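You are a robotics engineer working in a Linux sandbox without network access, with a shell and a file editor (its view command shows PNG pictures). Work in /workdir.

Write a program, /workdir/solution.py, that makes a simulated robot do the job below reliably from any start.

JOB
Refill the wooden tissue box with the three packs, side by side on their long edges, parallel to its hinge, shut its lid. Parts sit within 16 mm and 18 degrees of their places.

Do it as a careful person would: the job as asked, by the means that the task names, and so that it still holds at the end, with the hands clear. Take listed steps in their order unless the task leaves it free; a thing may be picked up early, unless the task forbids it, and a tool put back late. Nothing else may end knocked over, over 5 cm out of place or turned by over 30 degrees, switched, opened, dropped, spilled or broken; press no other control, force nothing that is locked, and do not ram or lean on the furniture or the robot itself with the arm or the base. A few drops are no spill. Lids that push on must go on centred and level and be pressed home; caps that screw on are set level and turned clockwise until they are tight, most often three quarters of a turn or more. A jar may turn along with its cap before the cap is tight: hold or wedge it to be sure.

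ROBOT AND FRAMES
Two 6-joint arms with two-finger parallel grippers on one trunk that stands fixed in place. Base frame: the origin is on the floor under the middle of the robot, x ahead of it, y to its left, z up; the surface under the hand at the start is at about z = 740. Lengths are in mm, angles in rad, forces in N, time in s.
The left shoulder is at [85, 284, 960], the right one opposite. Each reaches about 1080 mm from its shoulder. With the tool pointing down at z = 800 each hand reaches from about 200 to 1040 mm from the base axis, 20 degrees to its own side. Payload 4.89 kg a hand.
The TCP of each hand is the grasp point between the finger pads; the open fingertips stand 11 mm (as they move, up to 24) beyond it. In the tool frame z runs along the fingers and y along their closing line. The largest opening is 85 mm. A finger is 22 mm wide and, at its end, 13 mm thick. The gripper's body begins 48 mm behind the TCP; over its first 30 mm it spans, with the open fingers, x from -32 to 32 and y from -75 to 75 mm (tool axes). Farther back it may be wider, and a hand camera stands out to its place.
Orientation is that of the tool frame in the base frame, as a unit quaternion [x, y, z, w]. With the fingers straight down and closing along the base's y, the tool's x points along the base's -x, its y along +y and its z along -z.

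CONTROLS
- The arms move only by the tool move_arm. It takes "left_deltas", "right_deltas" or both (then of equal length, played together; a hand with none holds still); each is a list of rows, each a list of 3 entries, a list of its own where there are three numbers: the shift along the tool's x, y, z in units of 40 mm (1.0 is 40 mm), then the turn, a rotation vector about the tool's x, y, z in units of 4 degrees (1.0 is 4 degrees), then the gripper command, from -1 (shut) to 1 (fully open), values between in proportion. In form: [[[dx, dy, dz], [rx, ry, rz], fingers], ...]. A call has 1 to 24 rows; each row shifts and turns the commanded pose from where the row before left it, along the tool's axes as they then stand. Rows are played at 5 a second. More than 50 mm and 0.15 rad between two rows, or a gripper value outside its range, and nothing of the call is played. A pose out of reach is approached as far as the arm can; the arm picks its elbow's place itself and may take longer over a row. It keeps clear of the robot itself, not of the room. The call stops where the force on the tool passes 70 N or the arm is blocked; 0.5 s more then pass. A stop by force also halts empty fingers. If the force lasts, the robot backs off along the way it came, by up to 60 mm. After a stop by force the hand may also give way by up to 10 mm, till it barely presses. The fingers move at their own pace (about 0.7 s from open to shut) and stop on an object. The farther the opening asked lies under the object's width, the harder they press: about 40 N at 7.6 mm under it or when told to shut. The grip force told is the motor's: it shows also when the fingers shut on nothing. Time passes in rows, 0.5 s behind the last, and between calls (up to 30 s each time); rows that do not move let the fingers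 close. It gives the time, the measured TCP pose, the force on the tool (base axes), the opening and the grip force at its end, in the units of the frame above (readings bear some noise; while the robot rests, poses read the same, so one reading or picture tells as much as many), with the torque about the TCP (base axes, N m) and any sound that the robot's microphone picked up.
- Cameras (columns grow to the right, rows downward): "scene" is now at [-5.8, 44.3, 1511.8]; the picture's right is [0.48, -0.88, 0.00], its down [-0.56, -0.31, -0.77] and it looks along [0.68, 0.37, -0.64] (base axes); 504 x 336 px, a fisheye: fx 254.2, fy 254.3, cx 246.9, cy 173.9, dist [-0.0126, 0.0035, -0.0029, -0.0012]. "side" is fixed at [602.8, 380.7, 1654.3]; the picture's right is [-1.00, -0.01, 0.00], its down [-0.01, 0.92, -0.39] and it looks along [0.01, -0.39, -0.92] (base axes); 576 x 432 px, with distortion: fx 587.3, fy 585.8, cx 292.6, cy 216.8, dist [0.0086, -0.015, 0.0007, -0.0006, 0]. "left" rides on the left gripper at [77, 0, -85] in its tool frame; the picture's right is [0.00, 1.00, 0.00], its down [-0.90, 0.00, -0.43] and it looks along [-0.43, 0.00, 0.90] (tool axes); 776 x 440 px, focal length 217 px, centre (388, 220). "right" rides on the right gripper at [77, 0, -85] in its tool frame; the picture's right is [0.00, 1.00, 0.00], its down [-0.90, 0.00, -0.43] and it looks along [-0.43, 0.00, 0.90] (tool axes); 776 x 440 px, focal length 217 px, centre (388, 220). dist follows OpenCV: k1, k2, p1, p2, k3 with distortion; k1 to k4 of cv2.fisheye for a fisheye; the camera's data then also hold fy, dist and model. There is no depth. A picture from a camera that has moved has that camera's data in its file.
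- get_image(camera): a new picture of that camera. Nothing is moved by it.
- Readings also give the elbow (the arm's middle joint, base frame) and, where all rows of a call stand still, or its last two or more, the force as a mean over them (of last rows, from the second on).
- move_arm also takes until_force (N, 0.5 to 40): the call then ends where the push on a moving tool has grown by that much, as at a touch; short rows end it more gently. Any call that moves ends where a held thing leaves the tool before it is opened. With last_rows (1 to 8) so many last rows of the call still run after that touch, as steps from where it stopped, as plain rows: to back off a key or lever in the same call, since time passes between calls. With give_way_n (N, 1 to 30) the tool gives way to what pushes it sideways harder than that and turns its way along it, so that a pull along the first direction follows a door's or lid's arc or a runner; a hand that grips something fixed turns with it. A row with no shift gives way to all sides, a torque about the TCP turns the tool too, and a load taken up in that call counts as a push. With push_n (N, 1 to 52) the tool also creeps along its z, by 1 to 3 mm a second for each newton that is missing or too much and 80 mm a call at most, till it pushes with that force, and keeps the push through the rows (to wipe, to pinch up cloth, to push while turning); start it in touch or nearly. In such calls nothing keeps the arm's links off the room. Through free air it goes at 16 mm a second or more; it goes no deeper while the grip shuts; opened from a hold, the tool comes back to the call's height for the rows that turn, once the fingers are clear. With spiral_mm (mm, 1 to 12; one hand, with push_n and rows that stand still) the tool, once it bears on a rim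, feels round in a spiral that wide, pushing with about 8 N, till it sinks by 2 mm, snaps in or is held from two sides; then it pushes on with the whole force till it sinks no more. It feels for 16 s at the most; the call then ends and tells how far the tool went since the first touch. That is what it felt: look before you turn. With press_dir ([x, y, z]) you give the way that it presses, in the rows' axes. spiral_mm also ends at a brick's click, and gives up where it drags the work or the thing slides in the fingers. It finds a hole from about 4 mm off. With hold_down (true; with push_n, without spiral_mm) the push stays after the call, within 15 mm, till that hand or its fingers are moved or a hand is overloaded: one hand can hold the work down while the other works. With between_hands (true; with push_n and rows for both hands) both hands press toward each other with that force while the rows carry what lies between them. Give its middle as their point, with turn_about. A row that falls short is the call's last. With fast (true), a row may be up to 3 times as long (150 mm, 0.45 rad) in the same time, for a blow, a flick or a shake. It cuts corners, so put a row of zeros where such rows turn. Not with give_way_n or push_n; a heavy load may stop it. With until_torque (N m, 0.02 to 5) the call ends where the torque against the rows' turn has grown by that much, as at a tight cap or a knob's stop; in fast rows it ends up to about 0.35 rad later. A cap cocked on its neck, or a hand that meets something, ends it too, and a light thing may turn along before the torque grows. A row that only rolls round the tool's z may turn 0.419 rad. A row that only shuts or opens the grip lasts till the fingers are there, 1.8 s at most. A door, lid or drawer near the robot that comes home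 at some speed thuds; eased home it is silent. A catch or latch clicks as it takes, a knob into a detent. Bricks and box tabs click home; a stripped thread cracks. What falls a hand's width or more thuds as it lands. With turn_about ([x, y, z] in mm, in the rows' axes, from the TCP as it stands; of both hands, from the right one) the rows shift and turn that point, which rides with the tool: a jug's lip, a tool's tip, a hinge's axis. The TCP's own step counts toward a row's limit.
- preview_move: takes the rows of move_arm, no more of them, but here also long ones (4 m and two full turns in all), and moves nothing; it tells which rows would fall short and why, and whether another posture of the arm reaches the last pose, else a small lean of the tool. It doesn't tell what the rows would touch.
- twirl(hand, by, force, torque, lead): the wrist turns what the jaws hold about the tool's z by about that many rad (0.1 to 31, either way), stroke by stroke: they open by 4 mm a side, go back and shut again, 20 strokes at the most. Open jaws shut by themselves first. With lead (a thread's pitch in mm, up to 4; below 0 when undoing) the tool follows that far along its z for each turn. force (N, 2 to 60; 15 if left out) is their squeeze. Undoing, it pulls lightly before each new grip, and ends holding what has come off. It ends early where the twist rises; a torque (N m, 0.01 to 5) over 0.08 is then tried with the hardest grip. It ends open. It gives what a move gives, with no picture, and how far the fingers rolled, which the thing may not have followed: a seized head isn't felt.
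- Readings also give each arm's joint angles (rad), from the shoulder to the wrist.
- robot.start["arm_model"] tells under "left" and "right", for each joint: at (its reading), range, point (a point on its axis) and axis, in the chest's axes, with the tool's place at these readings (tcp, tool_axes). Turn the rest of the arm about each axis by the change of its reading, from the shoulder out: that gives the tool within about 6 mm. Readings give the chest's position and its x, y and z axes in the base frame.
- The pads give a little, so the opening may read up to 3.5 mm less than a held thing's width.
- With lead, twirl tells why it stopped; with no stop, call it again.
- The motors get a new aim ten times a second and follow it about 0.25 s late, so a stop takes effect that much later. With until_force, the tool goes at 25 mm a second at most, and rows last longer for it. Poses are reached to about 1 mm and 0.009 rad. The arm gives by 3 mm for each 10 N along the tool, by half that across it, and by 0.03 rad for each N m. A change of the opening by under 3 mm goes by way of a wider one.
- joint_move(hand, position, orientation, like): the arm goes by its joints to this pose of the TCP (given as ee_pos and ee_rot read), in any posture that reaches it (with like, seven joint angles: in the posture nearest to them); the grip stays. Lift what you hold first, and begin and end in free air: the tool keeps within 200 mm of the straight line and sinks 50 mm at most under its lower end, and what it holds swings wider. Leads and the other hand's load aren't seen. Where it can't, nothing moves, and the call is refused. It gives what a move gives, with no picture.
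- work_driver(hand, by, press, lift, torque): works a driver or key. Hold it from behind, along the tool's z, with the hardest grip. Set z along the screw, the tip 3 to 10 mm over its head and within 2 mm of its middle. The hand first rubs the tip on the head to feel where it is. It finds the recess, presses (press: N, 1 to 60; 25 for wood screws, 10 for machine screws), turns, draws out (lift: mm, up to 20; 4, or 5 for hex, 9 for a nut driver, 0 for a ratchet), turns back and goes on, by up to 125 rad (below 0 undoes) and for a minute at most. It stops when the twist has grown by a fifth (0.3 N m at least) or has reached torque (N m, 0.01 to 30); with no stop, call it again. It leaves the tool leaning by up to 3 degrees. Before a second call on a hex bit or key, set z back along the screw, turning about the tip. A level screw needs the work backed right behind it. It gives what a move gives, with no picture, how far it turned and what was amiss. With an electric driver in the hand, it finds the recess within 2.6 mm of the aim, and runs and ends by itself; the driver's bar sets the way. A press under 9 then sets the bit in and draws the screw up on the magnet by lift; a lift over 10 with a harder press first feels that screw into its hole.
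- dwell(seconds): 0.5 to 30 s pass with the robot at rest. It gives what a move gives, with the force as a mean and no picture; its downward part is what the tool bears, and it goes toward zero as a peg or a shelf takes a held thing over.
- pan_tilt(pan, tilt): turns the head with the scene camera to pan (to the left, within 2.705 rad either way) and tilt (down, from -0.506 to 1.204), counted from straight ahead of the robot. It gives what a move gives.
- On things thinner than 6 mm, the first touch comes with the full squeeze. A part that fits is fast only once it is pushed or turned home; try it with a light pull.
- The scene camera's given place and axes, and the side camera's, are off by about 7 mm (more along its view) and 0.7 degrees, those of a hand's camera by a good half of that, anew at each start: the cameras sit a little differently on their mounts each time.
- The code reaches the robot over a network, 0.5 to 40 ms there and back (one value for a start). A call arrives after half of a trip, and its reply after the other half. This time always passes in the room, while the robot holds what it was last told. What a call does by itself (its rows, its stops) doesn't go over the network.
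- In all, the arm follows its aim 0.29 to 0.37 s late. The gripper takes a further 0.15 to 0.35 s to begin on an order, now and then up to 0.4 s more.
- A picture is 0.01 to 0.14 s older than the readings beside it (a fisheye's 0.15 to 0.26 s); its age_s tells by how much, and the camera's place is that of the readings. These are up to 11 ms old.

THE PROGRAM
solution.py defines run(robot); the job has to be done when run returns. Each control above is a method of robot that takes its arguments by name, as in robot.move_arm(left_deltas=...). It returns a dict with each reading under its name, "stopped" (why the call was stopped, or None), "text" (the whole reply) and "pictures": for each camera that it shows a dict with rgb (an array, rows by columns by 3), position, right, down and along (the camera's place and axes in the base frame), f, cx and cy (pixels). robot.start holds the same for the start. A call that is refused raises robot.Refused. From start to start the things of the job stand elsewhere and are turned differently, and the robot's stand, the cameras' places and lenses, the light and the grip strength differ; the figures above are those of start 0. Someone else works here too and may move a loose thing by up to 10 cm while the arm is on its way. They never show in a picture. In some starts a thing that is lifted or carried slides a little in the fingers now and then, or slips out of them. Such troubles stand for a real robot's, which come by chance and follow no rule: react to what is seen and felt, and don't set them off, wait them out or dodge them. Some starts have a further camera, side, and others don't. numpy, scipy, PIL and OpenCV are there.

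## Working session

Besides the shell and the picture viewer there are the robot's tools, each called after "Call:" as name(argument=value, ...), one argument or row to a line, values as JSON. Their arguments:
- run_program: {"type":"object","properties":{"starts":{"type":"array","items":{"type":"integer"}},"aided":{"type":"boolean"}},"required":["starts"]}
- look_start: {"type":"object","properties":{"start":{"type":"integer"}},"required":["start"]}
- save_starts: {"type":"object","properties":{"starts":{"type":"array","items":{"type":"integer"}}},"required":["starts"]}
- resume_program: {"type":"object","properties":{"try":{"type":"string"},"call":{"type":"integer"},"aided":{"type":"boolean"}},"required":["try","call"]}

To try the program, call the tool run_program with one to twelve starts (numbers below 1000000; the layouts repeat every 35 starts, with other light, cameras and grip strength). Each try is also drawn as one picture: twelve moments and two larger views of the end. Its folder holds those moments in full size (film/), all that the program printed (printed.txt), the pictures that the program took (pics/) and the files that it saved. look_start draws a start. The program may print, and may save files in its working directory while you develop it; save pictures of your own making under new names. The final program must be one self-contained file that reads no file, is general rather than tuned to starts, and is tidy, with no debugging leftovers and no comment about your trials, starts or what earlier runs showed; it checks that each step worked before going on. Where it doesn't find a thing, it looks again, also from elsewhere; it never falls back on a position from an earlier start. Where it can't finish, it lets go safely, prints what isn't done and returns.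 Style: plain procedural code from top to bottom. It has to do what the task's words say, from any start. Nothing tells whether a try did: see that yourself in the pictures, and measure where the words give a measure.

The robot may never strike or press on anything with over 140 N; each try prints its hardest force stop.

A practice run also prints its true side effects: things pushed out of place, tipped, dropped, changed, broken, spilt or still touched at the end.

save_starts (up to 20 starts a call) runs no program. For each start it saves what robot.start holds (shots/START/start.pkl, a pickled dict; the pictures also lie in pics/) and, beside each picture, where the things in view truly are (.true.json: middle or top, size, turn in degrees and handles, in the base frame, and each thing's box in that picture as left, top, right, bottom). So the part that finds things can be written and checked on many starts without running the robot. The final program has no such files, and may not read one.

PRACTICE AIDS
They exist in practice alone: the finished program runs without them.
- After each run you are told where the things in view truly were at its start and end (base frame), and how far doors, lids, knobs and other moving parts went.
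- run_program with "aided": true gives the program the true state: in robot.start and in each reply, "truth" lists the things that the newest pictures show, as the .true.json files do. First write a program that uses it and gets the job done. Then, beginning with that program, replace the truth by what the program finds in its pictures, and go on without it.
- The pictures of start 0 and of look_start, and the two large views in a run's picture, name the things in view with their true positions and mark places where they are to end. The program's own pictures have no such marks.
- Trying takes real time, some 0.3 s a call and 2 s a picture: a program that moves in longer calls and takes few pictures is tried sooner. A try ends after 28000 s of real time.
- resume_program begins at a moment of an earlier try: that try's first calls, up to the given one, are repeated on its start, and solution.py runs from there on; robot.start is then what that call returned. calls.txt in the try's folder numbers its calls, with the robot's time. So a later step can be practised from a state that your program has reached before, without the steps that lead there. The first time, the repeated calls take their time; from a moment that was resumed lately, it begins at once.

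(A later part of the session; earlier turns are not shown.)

View /workdir/pics/a.png

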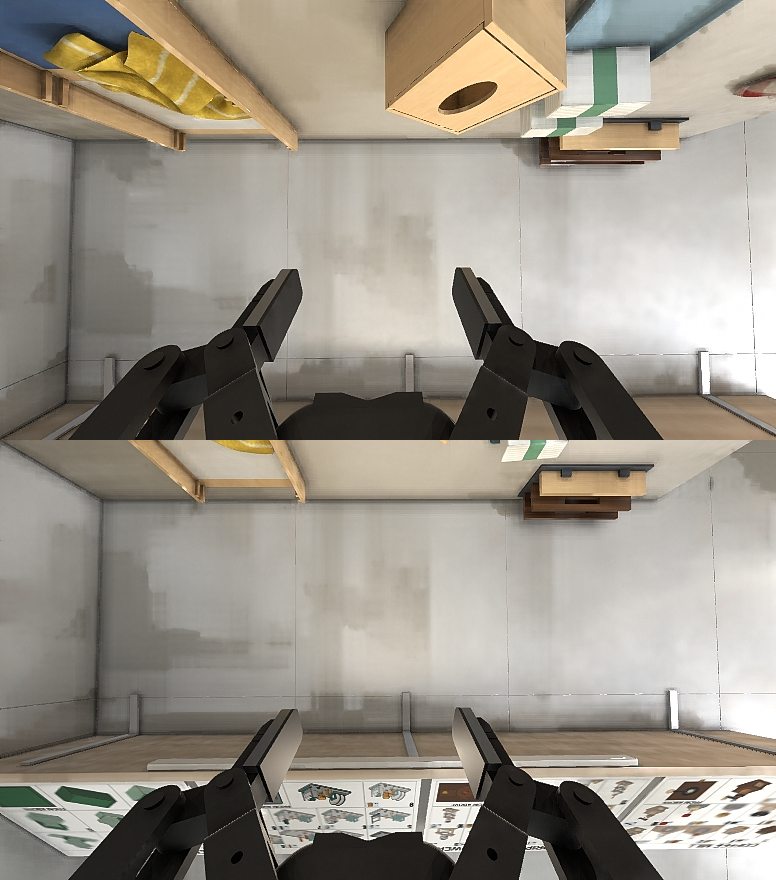

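```bash
cd /workdir; ls; cat lib.py; cat vis.py; cat last.sh; cat tab.py
```

```text
last.sh
lib.py
mont.py
pics
runs
shots
solution.py
start0
tab.py
vis.py
import numpy as np, cv2, pickle
from scipy.spatial.transform import Rotation as Rot
S={}
UP=np.array([0,0,1.])
def unit(v): v=np.asarray(v,float); return v/np.linalg.norm(v)
def rot(axis,deg): return Rot.from_rotvec(unit(axis)*np.radians(deg)).as_matrix()
def pose(hand):
    r=S['last']; return np.array(r[hand+'_ee_pos'],float), Rot.from_quat(r[hand+'_ee_rot']).as_matrix()
def init(robot):
    S['robot']=robot;S['last']=robot.start
    if 'left_ee_pos' not in robot.start: S['last']=robot.dwell(seconds=0.5)
    for h in('left','right'): S[h]=pose(h)
def frame(z,y):
    z=unit(z); y=np.asarray(y,float); y=unit(y-z*(y@z)); return np.column_stack([np.cross(y,z),y,z])
def G(mm): return float(np.clip(mm/42.5-1,-1,1))
def rows_to(p0,R0,p1,R1,g,step=45.,turn=0.14):
    rv=Rot.from_matrix(R0.T@R1).as_rotvec()
    n=int(max(1,np.ceil(np.linalg.norm(p1-p0)/step),np.ceil(np.linalg.norm(rv)/turn)))
    rows=[];R=R0
    for i in range(n):
        rows.append([(R.T@(p1-p0)/n/40).tolist(),(rv/n/np.radians(4)).tolist(),G(g)])
        R=R@Rot.from_rotvec(rv/n).as_matrix()
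    return rows
def path(hand,way,step=45.,turn=.14,hold=0,tag='',**kw):
    p0,R0=S[hand];rows=[]
    for p,R,g in way:
        p=np.array(p,float);rows+=rows_to(p0,R0,p,R,g,step,turn);p0,R0=p,R
    rows+=[[[0,0,0],[0,0,0],G(g)]]*hold
    S[hand]=(p0,R0)
    for i in range(0,len(rows),24):
        r=S['robot'].move_arm(**{hand+'_deltas':rows[i:i+24]},**kw); S['last']=r
        if r['stopped']:
            print('STOP',r['stopped']); S['last']=S['robot'].dwell(seconds=.5); S[hand]=pose(hand); break
    p1,R1=pose(hand);r=S['last']
    extra={k:v for k,v in r.items() if 'sound' in k or 'hear' in k}
    print(tag,'at',np.round(p1,1),'err',np.round(p1-p0,1),round(np.degrees(Rot.from_matrix(R1.T@R0).magnitude()),2),'F',r[hand+'_contact_force'],'open',r[hand+'_opening'],r[hand+'_gripper_force'],'t',r['time'],extra)
    return r
def goto(hand,p,R,g,**kw): return path(hand,[(p,R,g)],**kw)
def thing(r,name): return [t for t in r['truth'] if t['name']==name]
def state(r):
    for t in r['truth']:
        if t['name']=='wooden tissue box': print('   box',t['centre'],t['yaw'],t['tilt'],end='')
        if t['name']=='tissue box lid': print('   lid',t['now'],end='')
    print()
def snap(cam,name):
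    r=S['robot'].get_image(camera=cam)
    p=r['pictures'][cam]
    pickle.dump((p,r.get('truth'),{k:v for k,v in S['last'].items() if k not in('pictures','truth')}),open(name+'.pkl','wb'))
    cv2.imwrite(name+'.png',p['rgb'][:,:,::-1])
    return r
CAM=np.array([77,0,-85.]); ALONG=np.array([-0.4288,0,0.9034])
def lookpose(target,d,dist,ydir):
    d=unit(d); y=np.asarray(ydir,float); y=unit(y-d*(y@d))
    Rc=np.column_stack([np.cross(y,d),y,d])
    Rt=np.column_stack([np.cross([0,1,0],ALONG),[0,1,0],ALONG])
    R=Rc@Rt.T; R=Rot.from_matrix(R).as_matrix()
    return np.array(target)-d*dist-R@CAM,R
def boxframe(r):
    b=thing(r,'wooden tissue box')[0]
    c=np.array(b['centre']);c[2]=832
    a=np.radians(b['yaw']);u=np.array([np.cos(a),np.sin(a),0]);v=np.cross(UP,u)
    return c,u,v
def tipz(g): return 24-57.15+np.sqrt(57.15**2-(g/2-6.2)**2)
def lidpose(c,u,v,th,beta,g,slide,depth,sgn=1):
    """front pad against the lid's lower front corner, tip reaching depth beyond that corner"""
    piv=c+51.6*v-3*UP
    corner=piv+rot(u,-th)@(-115.1*v-3*UP)+slide*v
    R=rot(u,-beta)@frame(-UP,sgn*v)
    return corner+R[:,1]*sgn*g/2-R[:,2]*(tipz(g)-depth),R,g
def inbox(r):
    c,u,v=boxframe(r);out=[]
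    for t in thing(r,'tissue pack'):
        d=np.array(t['centre'])-c
        if abs(d@u)<70 and abs(d@v)<70: out.append((round(d@u,1),round(d@v,1),t['centre'][2],round((t['yaw']-np.degrees(np.arctan2(u[1],u[0]))+90)%180-90),t['tilt']))
    print('   inbox',np.array(out).tolist(),end='');state(r)
import numpy as np,cv2,pickle
def project(p,P):
    d=np.asarray(P,float)-p['position']
    z=d@p['along']
    return np.stack([p['cx']+p['f']*(d@p['right'])/z,p['cy']+p['f']*(d@p['down'])/z],-1)
def rect(p,c,u,v,hu,hv,s,interp=cv2.INTER_CUBIC):
    a=np.arange(-hu,hu+1e-6,1/s);b=np.arange(hv,-hv-1e-6,-1/s)
    P=np.array(c)+a[None,:,None]*np.array(u)+b[:,None,None]*np.array(v)
    q=project(p,P).astype(np.float32)
    return cv2.remap(p['rgb'],q[...,0],q[...,1],interp)
def grid(im,hu,hv,s,step=10):
    im=np.ascontiguousarray(im)
    for a in range(-int(hu)//step*step,int(hu)+1,step):
        x=int((a+hu)*s); cv2.line(im,(x,0),(x,12),(255,0,0),1); cv2.line(im,(x,int(hv*s)-4),(x,int(hv*s)+4),(255,0,0),1);cv2.putText(im,str(a),(x-8,24),0,.35,(255,0,0))
    for a in range(-int(hv)//step*step,int(hv)+1,step):
        y=int((hv-a)*s); cv2.line(im,(0,y),(12,y),(255,0,0),1);cv2.line(im,(int(hu*s)-4,y),(int(hu*s)+4,y),(255,0,0),1); cv2.putText(im,str(a),(14,y+4),0,.35,(255,0,0))
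    return im
#!/bin/bash
d=$(ls -d /workdir/runs/*_start* | tail -${1:-1}); for x in $d; do echo == $x; cat $x/printed.txt; done
import json,glob,pickle,numpy as np
for s in range(35):
    T={}
    packs=[]
    for c in ['scene','right','left','side']:
        try: j=json.load(open(f'shots/{s}/pics/000_{c}.true.json'))
        except: continue
        for t in j['things']:
            if t['name']=='tissue pack':
                if not any(p['centre']==t['centre'] for p in packs): packs.append(t)
            else: T[t['name']]=t
    d=pickle.load(open(f'shots/{s}/start.pkl','rb'))
    b=T.get('wooden tissue box');l=T.get('tissue box lid');tr=T.get('blue stock tray',{'centre':None,'yaw':None})
    h=np.array(l['handles'][0])-np.array(l['pivot'])
    print(s,'box',b['centre'],b['size'],b['yaw'],'front dir',round(np.degrees(np.arctan2(h[1],h[0]))),'now',l['now'],l['shut_open'],'tray',tr['centre'],tr['yaw'],'cams',list(d['pictures']))
    print('     packs',[(p['centre'],p['yaw'],p['size'][1],p['tilt']) for p in packs])
    print('     other',[(k,v['centre']) for k,v in T.items() if k not in('wooden tissue box','tissue box lid','blue stock tray')],'L',d['left_ee_pos'],'R',d['right_ee_pos'],d['head pan, tilt'])
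```

```bash
cd /workdir; python3 tab.py; ls shots/0 shots/0/pics; cat shots/0/pics/000_right.true.json | head -80
```

```text
0 box [707.0, -25.0, 786.0] [130.0, 127.0, 92.0] -32.0 front dir -122 now -0.0 [0.0, 104.0] tray [768.0, 177.0, 748.0] -85.0 cams ['scene', 'right', 'left', 'side']
     packs [([607.0, 205.0, 776.0], 100.0, 32.0, 0), ([768.0, 177.0, 780.0], -85.0, 32.0, 0), ([834.0, 184.0, 780.0], -85.0, 32.0, 0)]
     other [('red checked tea towel', [740.0, 538.0, 759.0]), ('yellow dish cloth', [796.0, -414.0, 762.0]), ('bamboo linen crate', [800.0, -440.0, 765.0])] L [597.0, 382.5, 1082.5] R [593.0, -183.6, 1033.9] [0.504, 0.689]
1 box [792.0, -107.0, 786.0] [130.0, 127.0, 92.0] -116.0 front dir 154 now -0.0 [0.0, 104.0] tray [781.0, 112.0, 748.0] -88.0 cams ['scene', 'right', 'left', 'side']
     packs [([715.0, 109.0, 780.0], -87.0, 32.0, 0), ([781.0, 112.0, 780.0], -87.0, 32.0, 0), ([865.0, 103.0, 780.0], 94.0, 32.0, 0)]
     other [('red checked tea towel', [790.0, 438.0, 759.0])] L [626.2, 367.5, 1070.0] R [544.7, -131.5, 1112.0] [0.023, 0.756]
2 box [745.0, -174.0, 786.0] [130.0, 127.0, 92.0] -175.0 front dir 95 now -0.0 [0.0, 104.0] tray [743.0, 61.0, 748.0] -81.0 cams ['scene', 'right', 'left', 'side']
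     packs [([678.0, 51.0, 780.0], -81.0, 32.0, 0), ([743.0, 61.0, 780.0], -81.0, 32.0, 0), ([934.0, 29.0, 776.0], -56.0, 32.0, 0)]
     other [('red checked tea towel', [740.0, 388.0, 759.0]), ('pale divider', [953.0, 260.0, 774.0]), ('dark end board', [1017.0, 260.0, 782.0]), ('board stand', [985.0, 260.0, 752.0])] L [710.1, 361.5, 1011.5] R [565.8, -246.2, 1085.4] [-0.25, 0.354]
3 box [882.0, -151.0, 786.0] [130.0, 127.0, 92.0] 76.0 front dir -14 now -0.0 [0.0, 104.0] tray None None cams ['scene', 'right', 'left', 'side']
     packs [([828.0, -16.0, 776.0], 151.0, 32.0, 0), ([905.0, 120.0, 780.0], -90.0, 32.0, 0), ([942.0, 250.0, 776.0], 0.0, 32.0, 0)]
     other [] L [552.1, 245.8, 1047.6] R [528.5, -186.7, 1057.5] [0.072, 0.705]
4 box [736.0, -198.0, 786.0] [130.0, 127.0, 92.0] -75.0 front dir -165 now -0.0 [0.0, 104.0] tray [731.0, 154.0, 748.0] -82.0 cams ['scene', 'right', 'left', 'side']
     packs [([666.0, 145.0, 780.0], -82.0, 32.0, 0), ([754.0, 185.0, 780.0], -16.0, 32.0, 0), ([724.0, 27.0, 776.0], -5.0, 32.0, 0)]
     other [('red checked tea towel', [740.0, 488.0, 759.0])] L [595.6, 230.5, 1038.8] R [633.8, -174.5, 1082.2] [0.237, 0.368]
5 box [799.0, -207.0, 786.0] [130.0, 127.0, 92.0] -56.0 front dir -146 now -0.0 [0.0, 104.0] tray [802.0, 159.0, 748.0] -69.0 cams ['scene', 'right', 'left', 'side']
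     packs [([720.0, 40.0, 776.0], -8.0, 32.0, 0), ([802.0, 159.0, 780.0], -69.0, 32.0, 0), ([923.0, -41.0, 776.0], -179.0, 32.0, 0)]
     other [('yellow dish cloth', [846.0, -464.0, 762.0])] L [517.8, 214.9, 1021.1] R [611.7, -252.7, 1056.3] [-0.079, 0.773]
6 box [752.0, -156.0, 786.0] [130.0, 127.0, 92.0] -19.0 front dir -109 now -0.0 [0.0, 104.0] tray [737.0, 63.0, 748.0] -84.0 cams ['scene', 'right', 'left', 'side']
     packs [([671.0, 56.0, 780.0], -84.0, 32.0, 0), ([761.0, 79.0, 780.0], 170.0, 32.0, 0), ([926.0, -46.0, 776.0], 47.0, 32.0, 0)]
     other [('red checked tea towel', [740.0, 388.0, 759.0]), ('yellow dish cloth', [796.0, -564.0, 762.0])] L [507.8, 237.6, 1035.0] R [671.1, -297.6, 1072.3] [0.394, 0.983]
7 box [794.0, -200.0, 786.0] [130.0, 127.0, 92.0] 143.0 front dir 53 now -0.0 [0.0, 104.0] tray [792.0, 147.0, 748.0] -96.0 cams ['scene', 'right', 'left', 'side']
     packs [([727.0, 153.0, 780.0], -96.0, 32.0, 0), ([759.0, -32.0, 776.0], 169.0, 32.0, 0), ([942.0, 81.0, 776.0], -83.0, 32.0, 0)]
     other [('red checked tea towel', [790.0, 488.0, 759.0]), ('yellow dish cloth', [846.0, -464.0, 762.0]), ('bamboo linen crate', [850.0, -490.0, 765.0])] L [654.8, 312.5, 1084.0] R [627.7, -315.6, 1093.7] [-0.031, 0.96]
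8 box [827.0, -131.0, 786.0] [130.0, 127.0, 92.0] 100.0 front dir 10 now -0.0 [0.0, 104.0] tray [745.0, 183.0, 748.0] -89.0 cams ['scene', 'right', 'left', 'side']
     packs [([681.0, 40.0, 776.0], 85.0, 32.0, 0), ([745.0, 183.0, 780.0], -89.0, 32.0, 0), ([811.0, 184.0, 780.0], -89.0, 32.0, 0)]
     other [('red checked tea towel', [790.0, 538.0, 759.0]), ('pale divider', [1003.0, 410.0, 774.0]), ('dark end board', [1035.0, 410.0, 782.0])] L [669.3, 321.9, 1024.3] R [515.6, -220.0, 1026.0] [-0.14, 0.88]
9 box [797.0, -124.0, 786.0] [130.0, 127.0, 92.0] 135.0 front dir 45 now -0.0 [0.0, 104.0] tray [780.0, 218.0, 748.0] -81.0 cams ['scene', 'right', 'left', 'side']
     packs [([715.0, 207.0, 780.0], -81.0, 32.0, 0), ([780.0, 218.0, 780.0], -81.0, 32.0, 0), ([922.0, 61.0, 776.0], 48.0, 32.0, 0)]
     other [('red checked tea towel', [740.0, 538.0, 759.0]), ('yellow dish cloth', [796.0, -414.0, 762.0]), ('bamboo linen crate', [800.0, -440.0, 765.0])] L [572.4, 348.3, 1043.2] R [641.1, -148.6, 1017.7] [-0.086, 0.937]
10 box [709.0, -169.0, 786.0] [130.0, 127.0, 92.0] -23.0 front dir -113 now -0.0 [0.0, 104.0] tray [740.0, 115.0, 748.0] -104.0 cams ['scene', 'right', 'left', 'side']
     packs [([675.0, 131.0, 780.0], -104.0, 32.0, 0), ([772.0, -52.0, 776.0], 176.0, 32.0, 0), ([953.0, 2.0, 776.0], 87.0, 32.0, 0)]
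     other [('yellow dish cloth', [796.0, -514.0, 762.0]), ('bamboo linen crate', [800.0, -540.0, 765.0])] L [529.0, 185.2, 1118.2] R [605.4, -320.5, 1056.9] [0.019, 0.913]
11 box [771.0, -226.0, 786.0] [130.0, 127.0, 92.0] -38.0 front dir -127 now -0.0 [0.0, 104.0] tray [769.0, 76.0, 748.0] -78.0 cams ['scene', 'right', 'left', 'side']
     packs [([601.0, 77.0, 776.0], -67.0, 32.0, 0), ([769.0, 76.0, 780.0], -78.0, 32.0, 0), ([834.0, 91.0, 780.0], -78.0, 32.0, 0)]
     other [('red checked tea towel', [740.0, 438.0, 759.0]), ('yellow dish cloth', [796.0, -514.0, 762.0]), ('pale divider', [953.0, 310.0, 774.0]), ('bamboo linen crate', [800.0, -540.0, 765.0]), ('dark end board', [985.0, 310.0, 782.0])] L [654.4, 260.1, 1057.6] R [605.5, -307.9, 1054.5] [0.126, 0.438]
12 box [803.0, -144.0, 786.0] [130.0, 127.0, 92.0] 144.0 front dir 54 now -0.0 [0.0, 104.0] tray [729.0, 95.0, 748.0] -101.0 cams ['scene', 'right', 'left', 'side']
     packs [([641.0, -95.0, 776.0], -52.0, 32.0, 0), ([729.0, 95.0, 780.0], -101.0, 32.0, 0), ([793.0, 82.0, 780.0], -101.0, 32.0, 0)]
     other [('yellow dish cloth', [796.0, -514.0, 762.0]), ('bamboo linen crate', [800.0, -540.0, 765.0])] L [519.8, 210.0, 1109.3] R [656.7, -328.8, 1029.0] [-0.009, 0.543]
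13 box [729.0, -227.0, 786.0] [130.0, 127.0, 92.0] -56.0 front dir -146 now -0.0 [0.0, 104.0] tray [689.0, 161.0, 748.0] -88.0 cams ['scene', 'right', 'left', 'side']
     packs [([639.0, 35.0, 776.0], 9.0, 32.0, 0), ([840.0, -75.0, 776.0], -159.0, 32.0, 0), ([950.0, 24.0, 776.0], 75.0, 32.0, 0)]
     other [('yellow dish cloth', [796.0, -464.0, 762.0]), ('bamboo linen crate', [800.0, -490.0, 765.0])] L [535.6, 164.7, 1099.0] R [691.1, -365.6, 1042.1] [0.049, 0.867]
14 box [742.0, -240.0, 786.0] [130.0, 127.0, 92.0] 121.0 front dir 31 now -0.0 [0.0, 104.0] tray None None cams ['scene', 'right', 'left', 'side']
     packs [([678.0, 43.0, 776.0], -88.0, 32.0, 0), ([814.0, 103.0, 780.0], -85.0, 32.0, 0), ([842.0, -58.0, 776.0], -16.0, 32.0, 0)]
     other [] L [538.3, 156.3, 1070.6] R [596.6, -343.1, 1101.6] [-0.017, 0.942]
15 box [718.0, -164.0, 786.0] [130.0, 127.0, 92.0] -126.0 front dir 143 now -0.0 [0.0, 104.0] tray [775.0, 149.0, 748.0] -119.0 cams ['scene', 'right', 'left', 'side']
     packs [([680.0, 23.0, 776.0], -52.0, 32.0, 0), ([748.0, 173.0, 780.0], 63.0, 32.0, 0), ([832.0, 117.0, 780.0], -119.0, 32.0, 0)]
     other [('red checked tea towel', [790.0, 488.0, 759.0])] L [532.0, 288.9, 1053.5] R [574.1, -184.3, 1071.2] [0.169, 0.953]
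16 box [720.0, -235.0, 786.0] [130.0, 127.0, 92.0] -141.0 front dir 130 now -0.0 [0.0, 104.0] tray [735.0, 29.0, 748.0] -88.0 cams ['scene', 'right', 'left', 'side']
     packs [([669.0, 26.0, 780.0], -88.0, 32.0, 0), ([731.0, -97.0, 776.0], 19.0, 32.0, 0), ([811.0, 39.0, 780.0], 88.0, 32.0, 0)]
     other [('red checked tea towel', [740.0, 388.0, 759.0]), ('pale divider', [953.0, 260.0, 774.0]), ('dark end board', [985.0, 260.0, 782.0])] L [653.2, 166.8, 1050.9] R [466.4, -310.6, 1116.6] [-0.216, 0.759]
17 box [873.0, -204.0, 786.0] [130.0, 127.0, 92.0] -80.0 front dir -170 now -0.0 [0.0, 104.0] tray None None cams ['scene', 'right', 'left', 'side']
     packs [([747.0, 45.0, 776.0], 106.0, 32.0, 0), ([876.0, 70.0, 780.0], -107.0, 32.0, 0), ([967.0, 57.0, 780.0], -92.0, 32.0, 0)]
     other [] L [518.3, 213.5, 1039.6] R [524.6, -196.8, 1067.6] [-0.079, 0.721]
18 box [773.0, -47.0, 786.0] [130.0, 127.0, 92.0] -32.0 front dir -122 now -0.0 [0.0, 104.0] tray [757.0, 160.0, 748.0] -94.0 cams ['scene', 'right', 'left', 'side']
     packs [([714.0, 259.0, 776.0], -15.0, 32.0, 0), ([829.0, 158.0, 780.0], 84.0, 32.0, 0), ([881.0, 197.0, 776.0], -93.0, 32.0, 0)]
     other [('red checked tea towel', [740.0, 538.0, 759.0]), ('pale divider', [953.0, 410.0, 774.0]), ('dark end board', [985.0, 410.0, 782.0]), ('board stand', [985.0, 410.0, 752.0])] L [641.7, 374.1, 1028.8] R [548.3, -115.5, 1069.1] [0.047, 0.927]
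19 box [736.0, -196.0, 786.0] [130.0, 127.0, 92.0] -16.0 front dir -106 now -0.0 [0.0, 104.0] tray [815.0, 127.0, 748.0] -90.0 cams ['scene', 'right', 'left', 'side']
     packs [([660.0, 133.0, 776.0], 74.0, 32.0, 0), ([808.0, 101.0, 780.0], 12.0, 32.0, 0), ([795.0, -6.0, 776.0], 148.0, 32.0, 0)]
     other [('red checked tea towel', [790.0, 488.0, 759.0]), ('yellow dish cloth', [846.0, -464.0, 762.0])] L [639.1, 291.5, 1064.4] R [608.0, -218.0, 1053.8] [-0.38, 0.689]
20 box [852.0, -108.0, 786.0] [130.0, 127.0, 92.0] -20.0 front dir -109 now -0.0 [0.0, 104.0] tray None None cams ['scene', 'right', 'left', 'side']
     packs [([810.0, 212.0, 780.0], -62.0, 32.0, 0), ([869.0, 243.0, 780.0], -62.0, 32.0, 0), ([927.0, 274.0, 780.0], -62.0, 32.0, 0)]
     other [] L [586.2, 365.4, 1116.4] R [549.8, -108.8, 1045.0] [-0.045, 0.754]
21 box [745.0, -76.0, 786.0] [130.0, 127.0, 92.0] 1.0 front dir -89 now -0.0 [0.0, 104.0] tray [818.0, 120.0, 748.0] -79.0 cams ['scene', 'right', 'left', 'side']
     packs [([674.0, 161.0, 776.0], 52.0, 32.0, 0), ([818.0, 120.0, 780.0], -79.0, 32.0, 0), ([883.0, 132.0, 780.0], -79.0, 32.0, 0)]
     other [('red checked tea towel', [790.0, 488.0, 759.0])] L [586.9, 332.4, 1057.6] R [615.1, -177.6, 1084.6] [0.07, 0.74]
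22 box [816.0, 31.0, 786.0] [130.0, 127.0, 92.0] -36.0 front dir -126 now -0.0 [0.0, 104.0] tray None None cams ['scene', 'right', 'left', 'side']
     packs [([789.0, 250.0, 780.0], -98.0, 32.0, 0), ([914.0, 329.0, 776.0], 162.0, 32.0, 0), ([920.0, 231.0, 780.0], -98.0, 32.0, 0)]
     other [] L [469.5, 425.9, 1049.3] R [558.9, -39.3, 1060.5] [0.094, 0.737]
23 box [845.0, -111.0, 786.0] [130.0, 127.0, 92.0] 101.0 front dir 11 now -0.0 [0.0, 104.0] tray [826.0, 218.0, 748.0] -101.0 cams ['scene', 'right', 'left', 'side']
     packs [([664.0, 80.0, 776.0], -45.0, 32.0, 0), ([826.0, 218.0, 780.0], -101.0, 32.0, 0), ([865.0, 48.0, 776.0], -124.0, 32.0, 0)]
     other [('red checked tea towel', [790.0, 538.0, 759.0]), ('pale divider', [1003.0, 410.0, 774.0])] L [637.7, 351.5, 1020.8] R [543.0, -138.2, 1073.6] [0.358, 0.941]
24 box [868.0, -148.0, 786.0] [130.0, 127.0, 92.0] -10.0 front dir -100 now -0.0 [0.0, 104.0] tray [865.0, 187.0, 748.0] -90.0 cams ['scene', 'right', 'left', 'side']
     packs [([823.0, 191.0, 780.0], 83.0, 32.0, 0), ([802.0, 25.0, 776.0], 108.0, 32.0, 0), ([931.0, 187.0, 780.0], -90.0, 32.0, 0)]
     other [('yellow dish cloth', [896.0, -414.0, 762.0])] L [533.3, 259.5, 1024.2] R [645.0, -200.2, 1067.1] [0.14, 0.778]
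25 box [820.0, -170.0, 786.0] [130.0, 127.0, 92.0] 56.0 front dir -34 now -0.0 [0.0, 104.0] tray [777.0, 207.0, 748.0] -114.0 cams ['scene', 'right', 'left', 'side']
     packs [([722.0, 13.0, 776.0], -147.0, 32.0, 0), ([777.0, 207.0, 780.0], -114.0, 32.0, 0), ([855.0, 5.0, 776.0], 2.0, 32.0, 0)]
     other [('red checked tea towel', [790.0, 538.0, 759.0]), ('pale divider', [1003.0, 410.0, 774.0])] L [645.6, 287.1, 1011.4] R [587.5, -285.4, 1114.9] [-0.183, 0.948]
26 box [833.0, -208.0, 786.0] [130.0, 127.0, 92.0] 16.0 front dir -74 now -0.0 [0.0, 104.0] tray [875.0, 104.0, 748.0] -104.0 cams ['scene', 'right', 'left', 'side']
     packs [([719.0, -6.0, 776.0], -64.0, 32.0, 0), ([875.0, 104.0, 780.0], -104.0, 32.0, 0), ([939.0, 88.0, 780.0], -104.0, 32.0, 0)]
     other [('red checked tea towel', [840.0, 438.0, 759.0])] L [628.3, 328.6, 1038.0] R [573.3, -303.1, 1068.7] [0.04, 1.014]
27 box [728.0, -278.0, 786.0] [130.0, 127.0, 92.0] -73.0 front dir -163 now -0.0 [0.0, 104.0] tray [778.0, 47.0, 748.0] -98.0 cams ['scene', 'right', 'left', 'side']
     packs [([641.0, -33.0, 776.0], 106.0, 32.0, 0), ([737.0, 48.0, 780.0], -98.0, 32.0, 0), ([947.0, -124.0, 776.0], -120.0, 32.0, 0)]
     other [('red checked tea towel', [740.0, 388.0, 759.0])] L [576.1, 184.1, 1098.8] R [496.8, -259.5, 1057.2] [0.037, 0.86]
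28 box [895.0, -153.0, 786.0] [130.0, 127.0, 92.0] 106.0 front dir 16 now -0.0 [0.0, 104.0] tray None None cams ['scene', 'right', 'left', 'side']
     packs [([780.0, 180.0, 776.0], -88.0, 32.0, 0), ([942.0, 206.0, 780.0], -100.0, 32.0, 0), ([873.0, 24.0, 776.0], 47.0, 32.0, 0)]
     other [] L [521.3, 206.1, 1095.9] R [556.4, -223.6, 1021.1] [-0.026, 0.691]
29 box [726.0, -114.0, 786.0] [130.0, 127.0, 92.0] -39.0 front dir -129 now -0.0 [0.0, 104.0] tray [736.0, 111.0, 748.0] -74.0 cams ['scene', 'right', 'left', 'side']
     packs [([673.0, 93.0, 780.0], -74.0, 32.0, 0), ([750.0, 101.0, 780.0], 141.0, 32.0, 0), ([923.0, 89.0, 776.0], -107.0, 32.0, 0)]
     other [('red checked tea towel', [740.0, 438.0, 759.0]), ('pale divider', [953.0, 310.0, 774.0]), ('dark end board', [985.0, 310.0, 782.0])] L [660.6, 324.5, 1075.5] R [537.9, -157.6, 1103.7] [-0.012, 0.485]
30 box [791.0, -190.0, 786.0] [130.0, 127.0, 92.0] -161.0 front dir 109 now -0.0 [0.0, 104.0] tray [830.0, 146.0, 748.0] -84.0 cams ['scene', 'right', 'left', 'side']
     packs [([764.0, 139.0, 780.0], -84.0, 32.0, 0), ([827.0, -38.0, 776.0], 4.0, 32.0, 0), ([983.0, -29.0, 776.0], 103.0, 32.0, 0)]
     other [('red checked tea towel', [790.0, 488.0, 759.0])] L [589.6, 201.1, 1032.7] R [562.1, -278.5, 1088.7] [-0.026, 0.728]
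31 box [768.0, -96.0, 786.0] [130.0, 127.0, 92.0] -178.0 front dir 92 now -0.0 [0.0, 104.0] tray [736.0, 185.0, 748.0] -103.0 cams ['scene', 'right', 'left', 'side']
     packs [([694.0, 41.0, 776.0], -160.0, 32.0, 0), ([787.0, 165.0, 780.0], 78.0, 32.0, 0), ([940.0, 31.0, 776.0], 127.0, 32.0, 0)]
     other [('yellow dish cloth', [796.0, -414.0, 762.0])] L [491.7, 269.1, 1093.8] R [528.4, -187.1, 1022.0] [0.136, 0.787]
32 box [799.0, -254.0, 786.0] [130.0, 127.0, 92.0] 35.0 front dir -55 now -0.0 [0.0, 104.0] tray [726.0, 65.0, 748.0] -91.0 cams ['scene', 'right', 'left', 'side']
     packs [([743.0, -113.0, 776.0], -165.0, 32.0, 0), ([765.0, 50.0, 780.0], 134.0, 32.0, 0), ([965.0, -124.0, 776.0], 92.0, 32.0, 0)]
     other [('red checked tea towel', [740.0, 388.0, 759.0]), ('yellow dish cloth', [796.0, -564.0, 762.0]), ('pale divider', [953.0, 260.0, 774.0])] L [618.2, 110.1, 1023.7] R [584.3, -380.4, 1090.3] [-0.141, 0.742]
33 box [841.0, -139.0, 786.0] [130.0, 127.0, 92.0] -153.0 front dir 117 now -0.0 [0.0, 104.0] tray [812.0, 165.0, 748.0] -95.0 cams ['scene', 'right', 'left', 'side']
     packs [([732.0, -4.0, 776.0], 15.0, 32.0, 0), ([812.0, 165.0, 780.0], -95.0, 32.0, 0), ([878.0, 160.0, 780.0], -95.0, 32.0, 0)]
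     other [('red checked tea towel', [790.0, 488.0, 759.0])] L [594.0, 295.5, 1081.6] R [508.2, -236.0, 1098.6] [-0.127, 0.78]
34 box [788.0, -216.0, 786.0] [130.0, 127.0, 92.0] -157.0 front dir 113 now -0.0 [0.0, 104.0] tray [786.0, 64.0, 748.0] -93.0 cams ['scene', 'right', 'left', 'side']
     packs [([739.0, -70.0, 776.0], 160.0, 32.0, 0), ([786.0, 64.0, 780.0], -93.0, 32.0, 0), ([974.0, 1.0, 776.0], -51.0, 32.0, 0)]
     other [('red checked tea towel', [790.0, 438.0, 759.0])] L [646.3, 251.3, 1075.9] R [507.5, -237.6, 1077.1] [-0.222, 0.791]
shots/0:
pics
start.pkl

shots/0/pics:
000_left.json
000_left.png
000_left.true.json
000_right.json
000_right.png
000_right.true.json
000_scene.json
000_scene.png
000_scene.true.json
000_side.json
000_side.png
000_side.true.json
{"time_s": 0.0, "things": [{"name": "wooden tissue box", "centre": [707.0, -25.0, 786.0], "size": [130.0, 127.0, 92.0], "yaw": -32.0, "tilt": 0, "foot_top_z": [740.0, 832.0], "box": [419, 184, 543, 289]}, {"name": "tissue pack", "centre": [607.0, 205.0, 776.0], "size": [106.0, 32.0, 73.0], "yaw": 100.0, "tilt": 0, "foot_top_z": [740.0, 813.0], "box": [570, 162, 688, 203]}, {"name": "tissue pack", "centre": [768.0, 177.0, 780.0], "size": [106.0, 32.0, 73.0], "yaw": -85.0, "tilt": 0, "foot_top_z": [744.0, 817.0], "box": [532, 246, 620, 286]}, {"name": "tissue pack", "centre": [834.0, 184.0, 780.0], "size": [106.0, 32.0, 73.0], "yaw": -85.0, "tilt": 0, "foot_top_z": [744.0, 817.0], "box": [526, 274, 607, 312]}, {"name": "tissue box lid", "centre": [704.0, -29.0, 829.0], "handles": [[675.0, -75.0, 829.0]], "moves": "turns", "axis": [-0.85, 0.53, 0.0], "pivot": [734.0, 19.0, 829.0], "now": -0.0, "shut_open": [0.0, 104.0], "box": [429, 204, 535, 286]}, {"name": "red checked tea towel", "centre": [740.0, 538.0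, 759.0], "corners": [[621.0, 610.0, 754.0], [619.0, 524.0, 741.0], [835.0, 473.0, 751.0], [858.0, 525.0, 741.0]], "top_z": 797.0, "box": [684, 182, 776, 285]}, {"name": "yellow dish cloth", "centre": [796.0, -414.0, 762.0], "corners": [[801.0, -326.0, 750.0], [724.0, -466.0, 781.0], [810.0, -500.0, 751.0], [898.0, -339.0, 752.0]], "top_z": 793.0, "box": [226, 239, 320, 307]}, {"name": "blue stock tray", "centre": [768.0, 177.0, 748.0], "size": [140.0, 210.0, 16.0], "yaw": -85.0, "tilt": 0, "foot_top_z": [740.0, 756.0], "box": [517, 204, 614, 298]}, {"name": "bamboo linen crate", "centre": [800.0, -440.0, 765.0], "size": [274.0, 390.0, 50.0], "yaw": -90.0, "tilt": 0, "foot_top_z": [740.0, 790.0], "box": [128, 177, 338, 349]}]}
```

View /workdir/start0/pics/000_right.png

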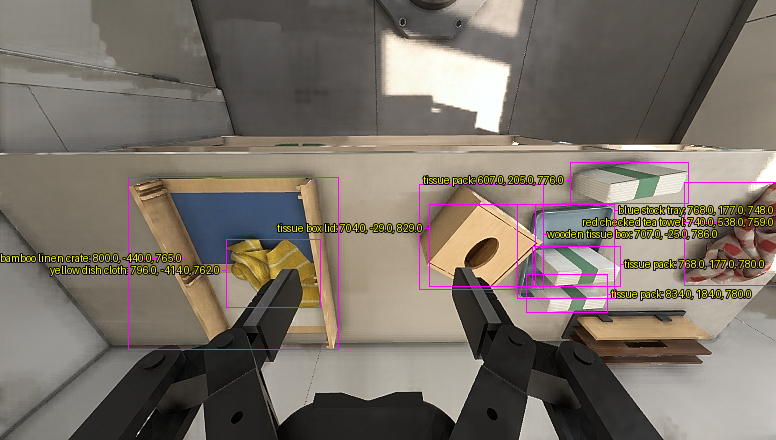

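View /workdir/start0/pics/000_scene.png

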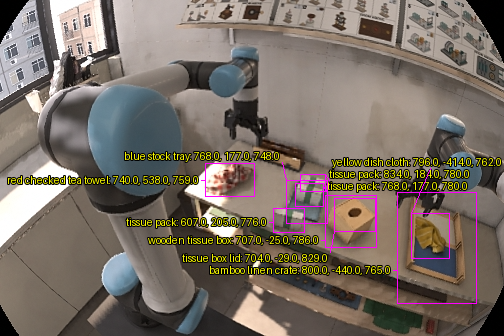

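```bash
cd /workdir; ls runs/011_start0 runs/004_start0; cat solution.py | sed -n 75,200p
```

```text
runs/004_start0:
calls.txt
film
film.png
pics
printed.txt
solution.py
v0.pkl
v0.png
v1.pkl
v1.png
v2.pkl
v2.png
v3.pkl
v3.png
v4.pkl
v4.png

runs/011_start0:
a.pkl
a.png
after0.pkl
after0.png
calls.txt
film
film.png
over0.pkl
over0.png
pics
pre0.pkl
pre0.png
printed.txt
push0.pkl
push0.png
solution.py
    print('   inbox',np.array(out).tolist(),end='');state(r)
def run(robot):
    init(robot)
    H='right'
    r=robot.start
    c,u,v=boxframe(r)
    p,R,g=lidpose(c,u,v,104,0,18,-6,16)
    goto(H,S[H][0]+UP*30,R,18);goto(H,p+UP*40,R,18,hold=2);goto(H,p,R,18,step=10)
    r=path(H,[lidpose(c,u,v,t,0,18,-6,18) for t in range(102,83,-2)],hold=2);state(r)
    r=goto(H,*S[H],54,hold=3);state(r)
    d=lambda t:np.interp(t,[20,65],[8,12])
    b=lambda t:np.interp(t,[30,65],[-8,0])
    for lo,hi in ((70,40),(40,20),(20,10),(10,4.5)):
        r=path(H,[lidpose(c,u,v,t,b(t),54,2,d(t)) for t in np.linspace(lo,hi,9)[1:]]);print(hi,end='');state(r)
    r=goto(H,S[H][0]-v*5,S[H][1],54,step=.4);state(r)
    r=goto(H,S[H][0]+UP*100,S[H][1],54);state(r)
    for k,(p,d) in enumerate((([600,-100,1000],[1,0,0]),([550,-100,1250],[1,0,0]))):
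        goto(H,p,frame([1,0,-.5],[0,1,0]),85,hold=3);snap(H,f'room{k}')
```

```bash
cd /workdir; python3 -c "
import cv2,numpy as np
n=['runs/011_start0/a','runs/011_start0/pre0','runs/011_start0/over0','runs/011_start0/after0','runs/004_start0/v0','runs/004_start0/v3']
I=[cv2.imread(x+'.png') for x in n]
cv2.imwrite('pics/m.png',np.vstack([np.hstack(I[i:i+2]) for i in (0,2,4)]))
import pickle
d=pickle.load(open('shots/0/start.pkl','rb'))
print(d.keys());print(d['arm_model']['right']);print({k:v for k,v in d['pictures']['right'].items() if k!='rgb'})
"
```

```text
dict_keys(['stopped', 'text', 'time', 'left_ee_pos', 'left_ee_rot', 'left_contact_force', 'left_torque', 'left_opening', 'left_gripper_force', 'left_joint angles', 'left_elbow', 'right_ee_pos', 'right_ee_rot', 'right_contact_force', 'right_torque', 'right_opening', 'right_gripper_force', 'right_joint angles', 'right_elbow', 'chest position', 'chest axes', 'head pan, tilt', 'pictures', 'arm_model'])
{'at': [0.1857, 0.20961, 0.0, 1.61809, 1.82771, 1.5708, 0.1857], 'range': [[-2.96706, 2.96706], [-1.65806, 1.95477], [0.0, 0.0], [0.03491, 2.86234], [-1.15192, 4.76475], [-2.96706, 2.96706], [-3.05433, 3.05433]], 'point': [[60.0, -420.0, 0.0], [34.5, -284.4, 0.0], [34.5, -284.4, 0.0], [145.6, -396.8, 415.7], [518.2, -326.8, 316.1], [494.8, -202.0, 316.1], [593.1, -183.5, 216.1]], 'axis': [[0.0, 0.0, 1.0], [-0.1846, 0.9828, 0.0], [0.0, 0.0, 0.0], [-0.1846, 0.9828, 0.0], [0.1846, -0.9828, 0.0], [-0.9828, -0.1846, 0.0], [0.0, 0.0, -1.0]], 'slides': [False, False, False, False, False, False, False], 'tcp': [593.1, -183.5, 74.1], 'tool_axes': [[-1.0, 0.0, 0.0], [0.0, 1.0, 0.0], [0.0, 0.0, -1.0]]}
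{'position': array([ 515.8, -183.7, 1118.7]), 'right': array([-0.e+00,  1.e+00, -3.e-04]), 'down': array([9.034e-01, 1.000e-04, 4.288e-01]), 'along': array([ 4.288e-01, -2.000e-04, -9.034e-01]), 'f': 217.2, 'cx': 388.0, 'cy': 220.0, 'age_s': 0.049}
```

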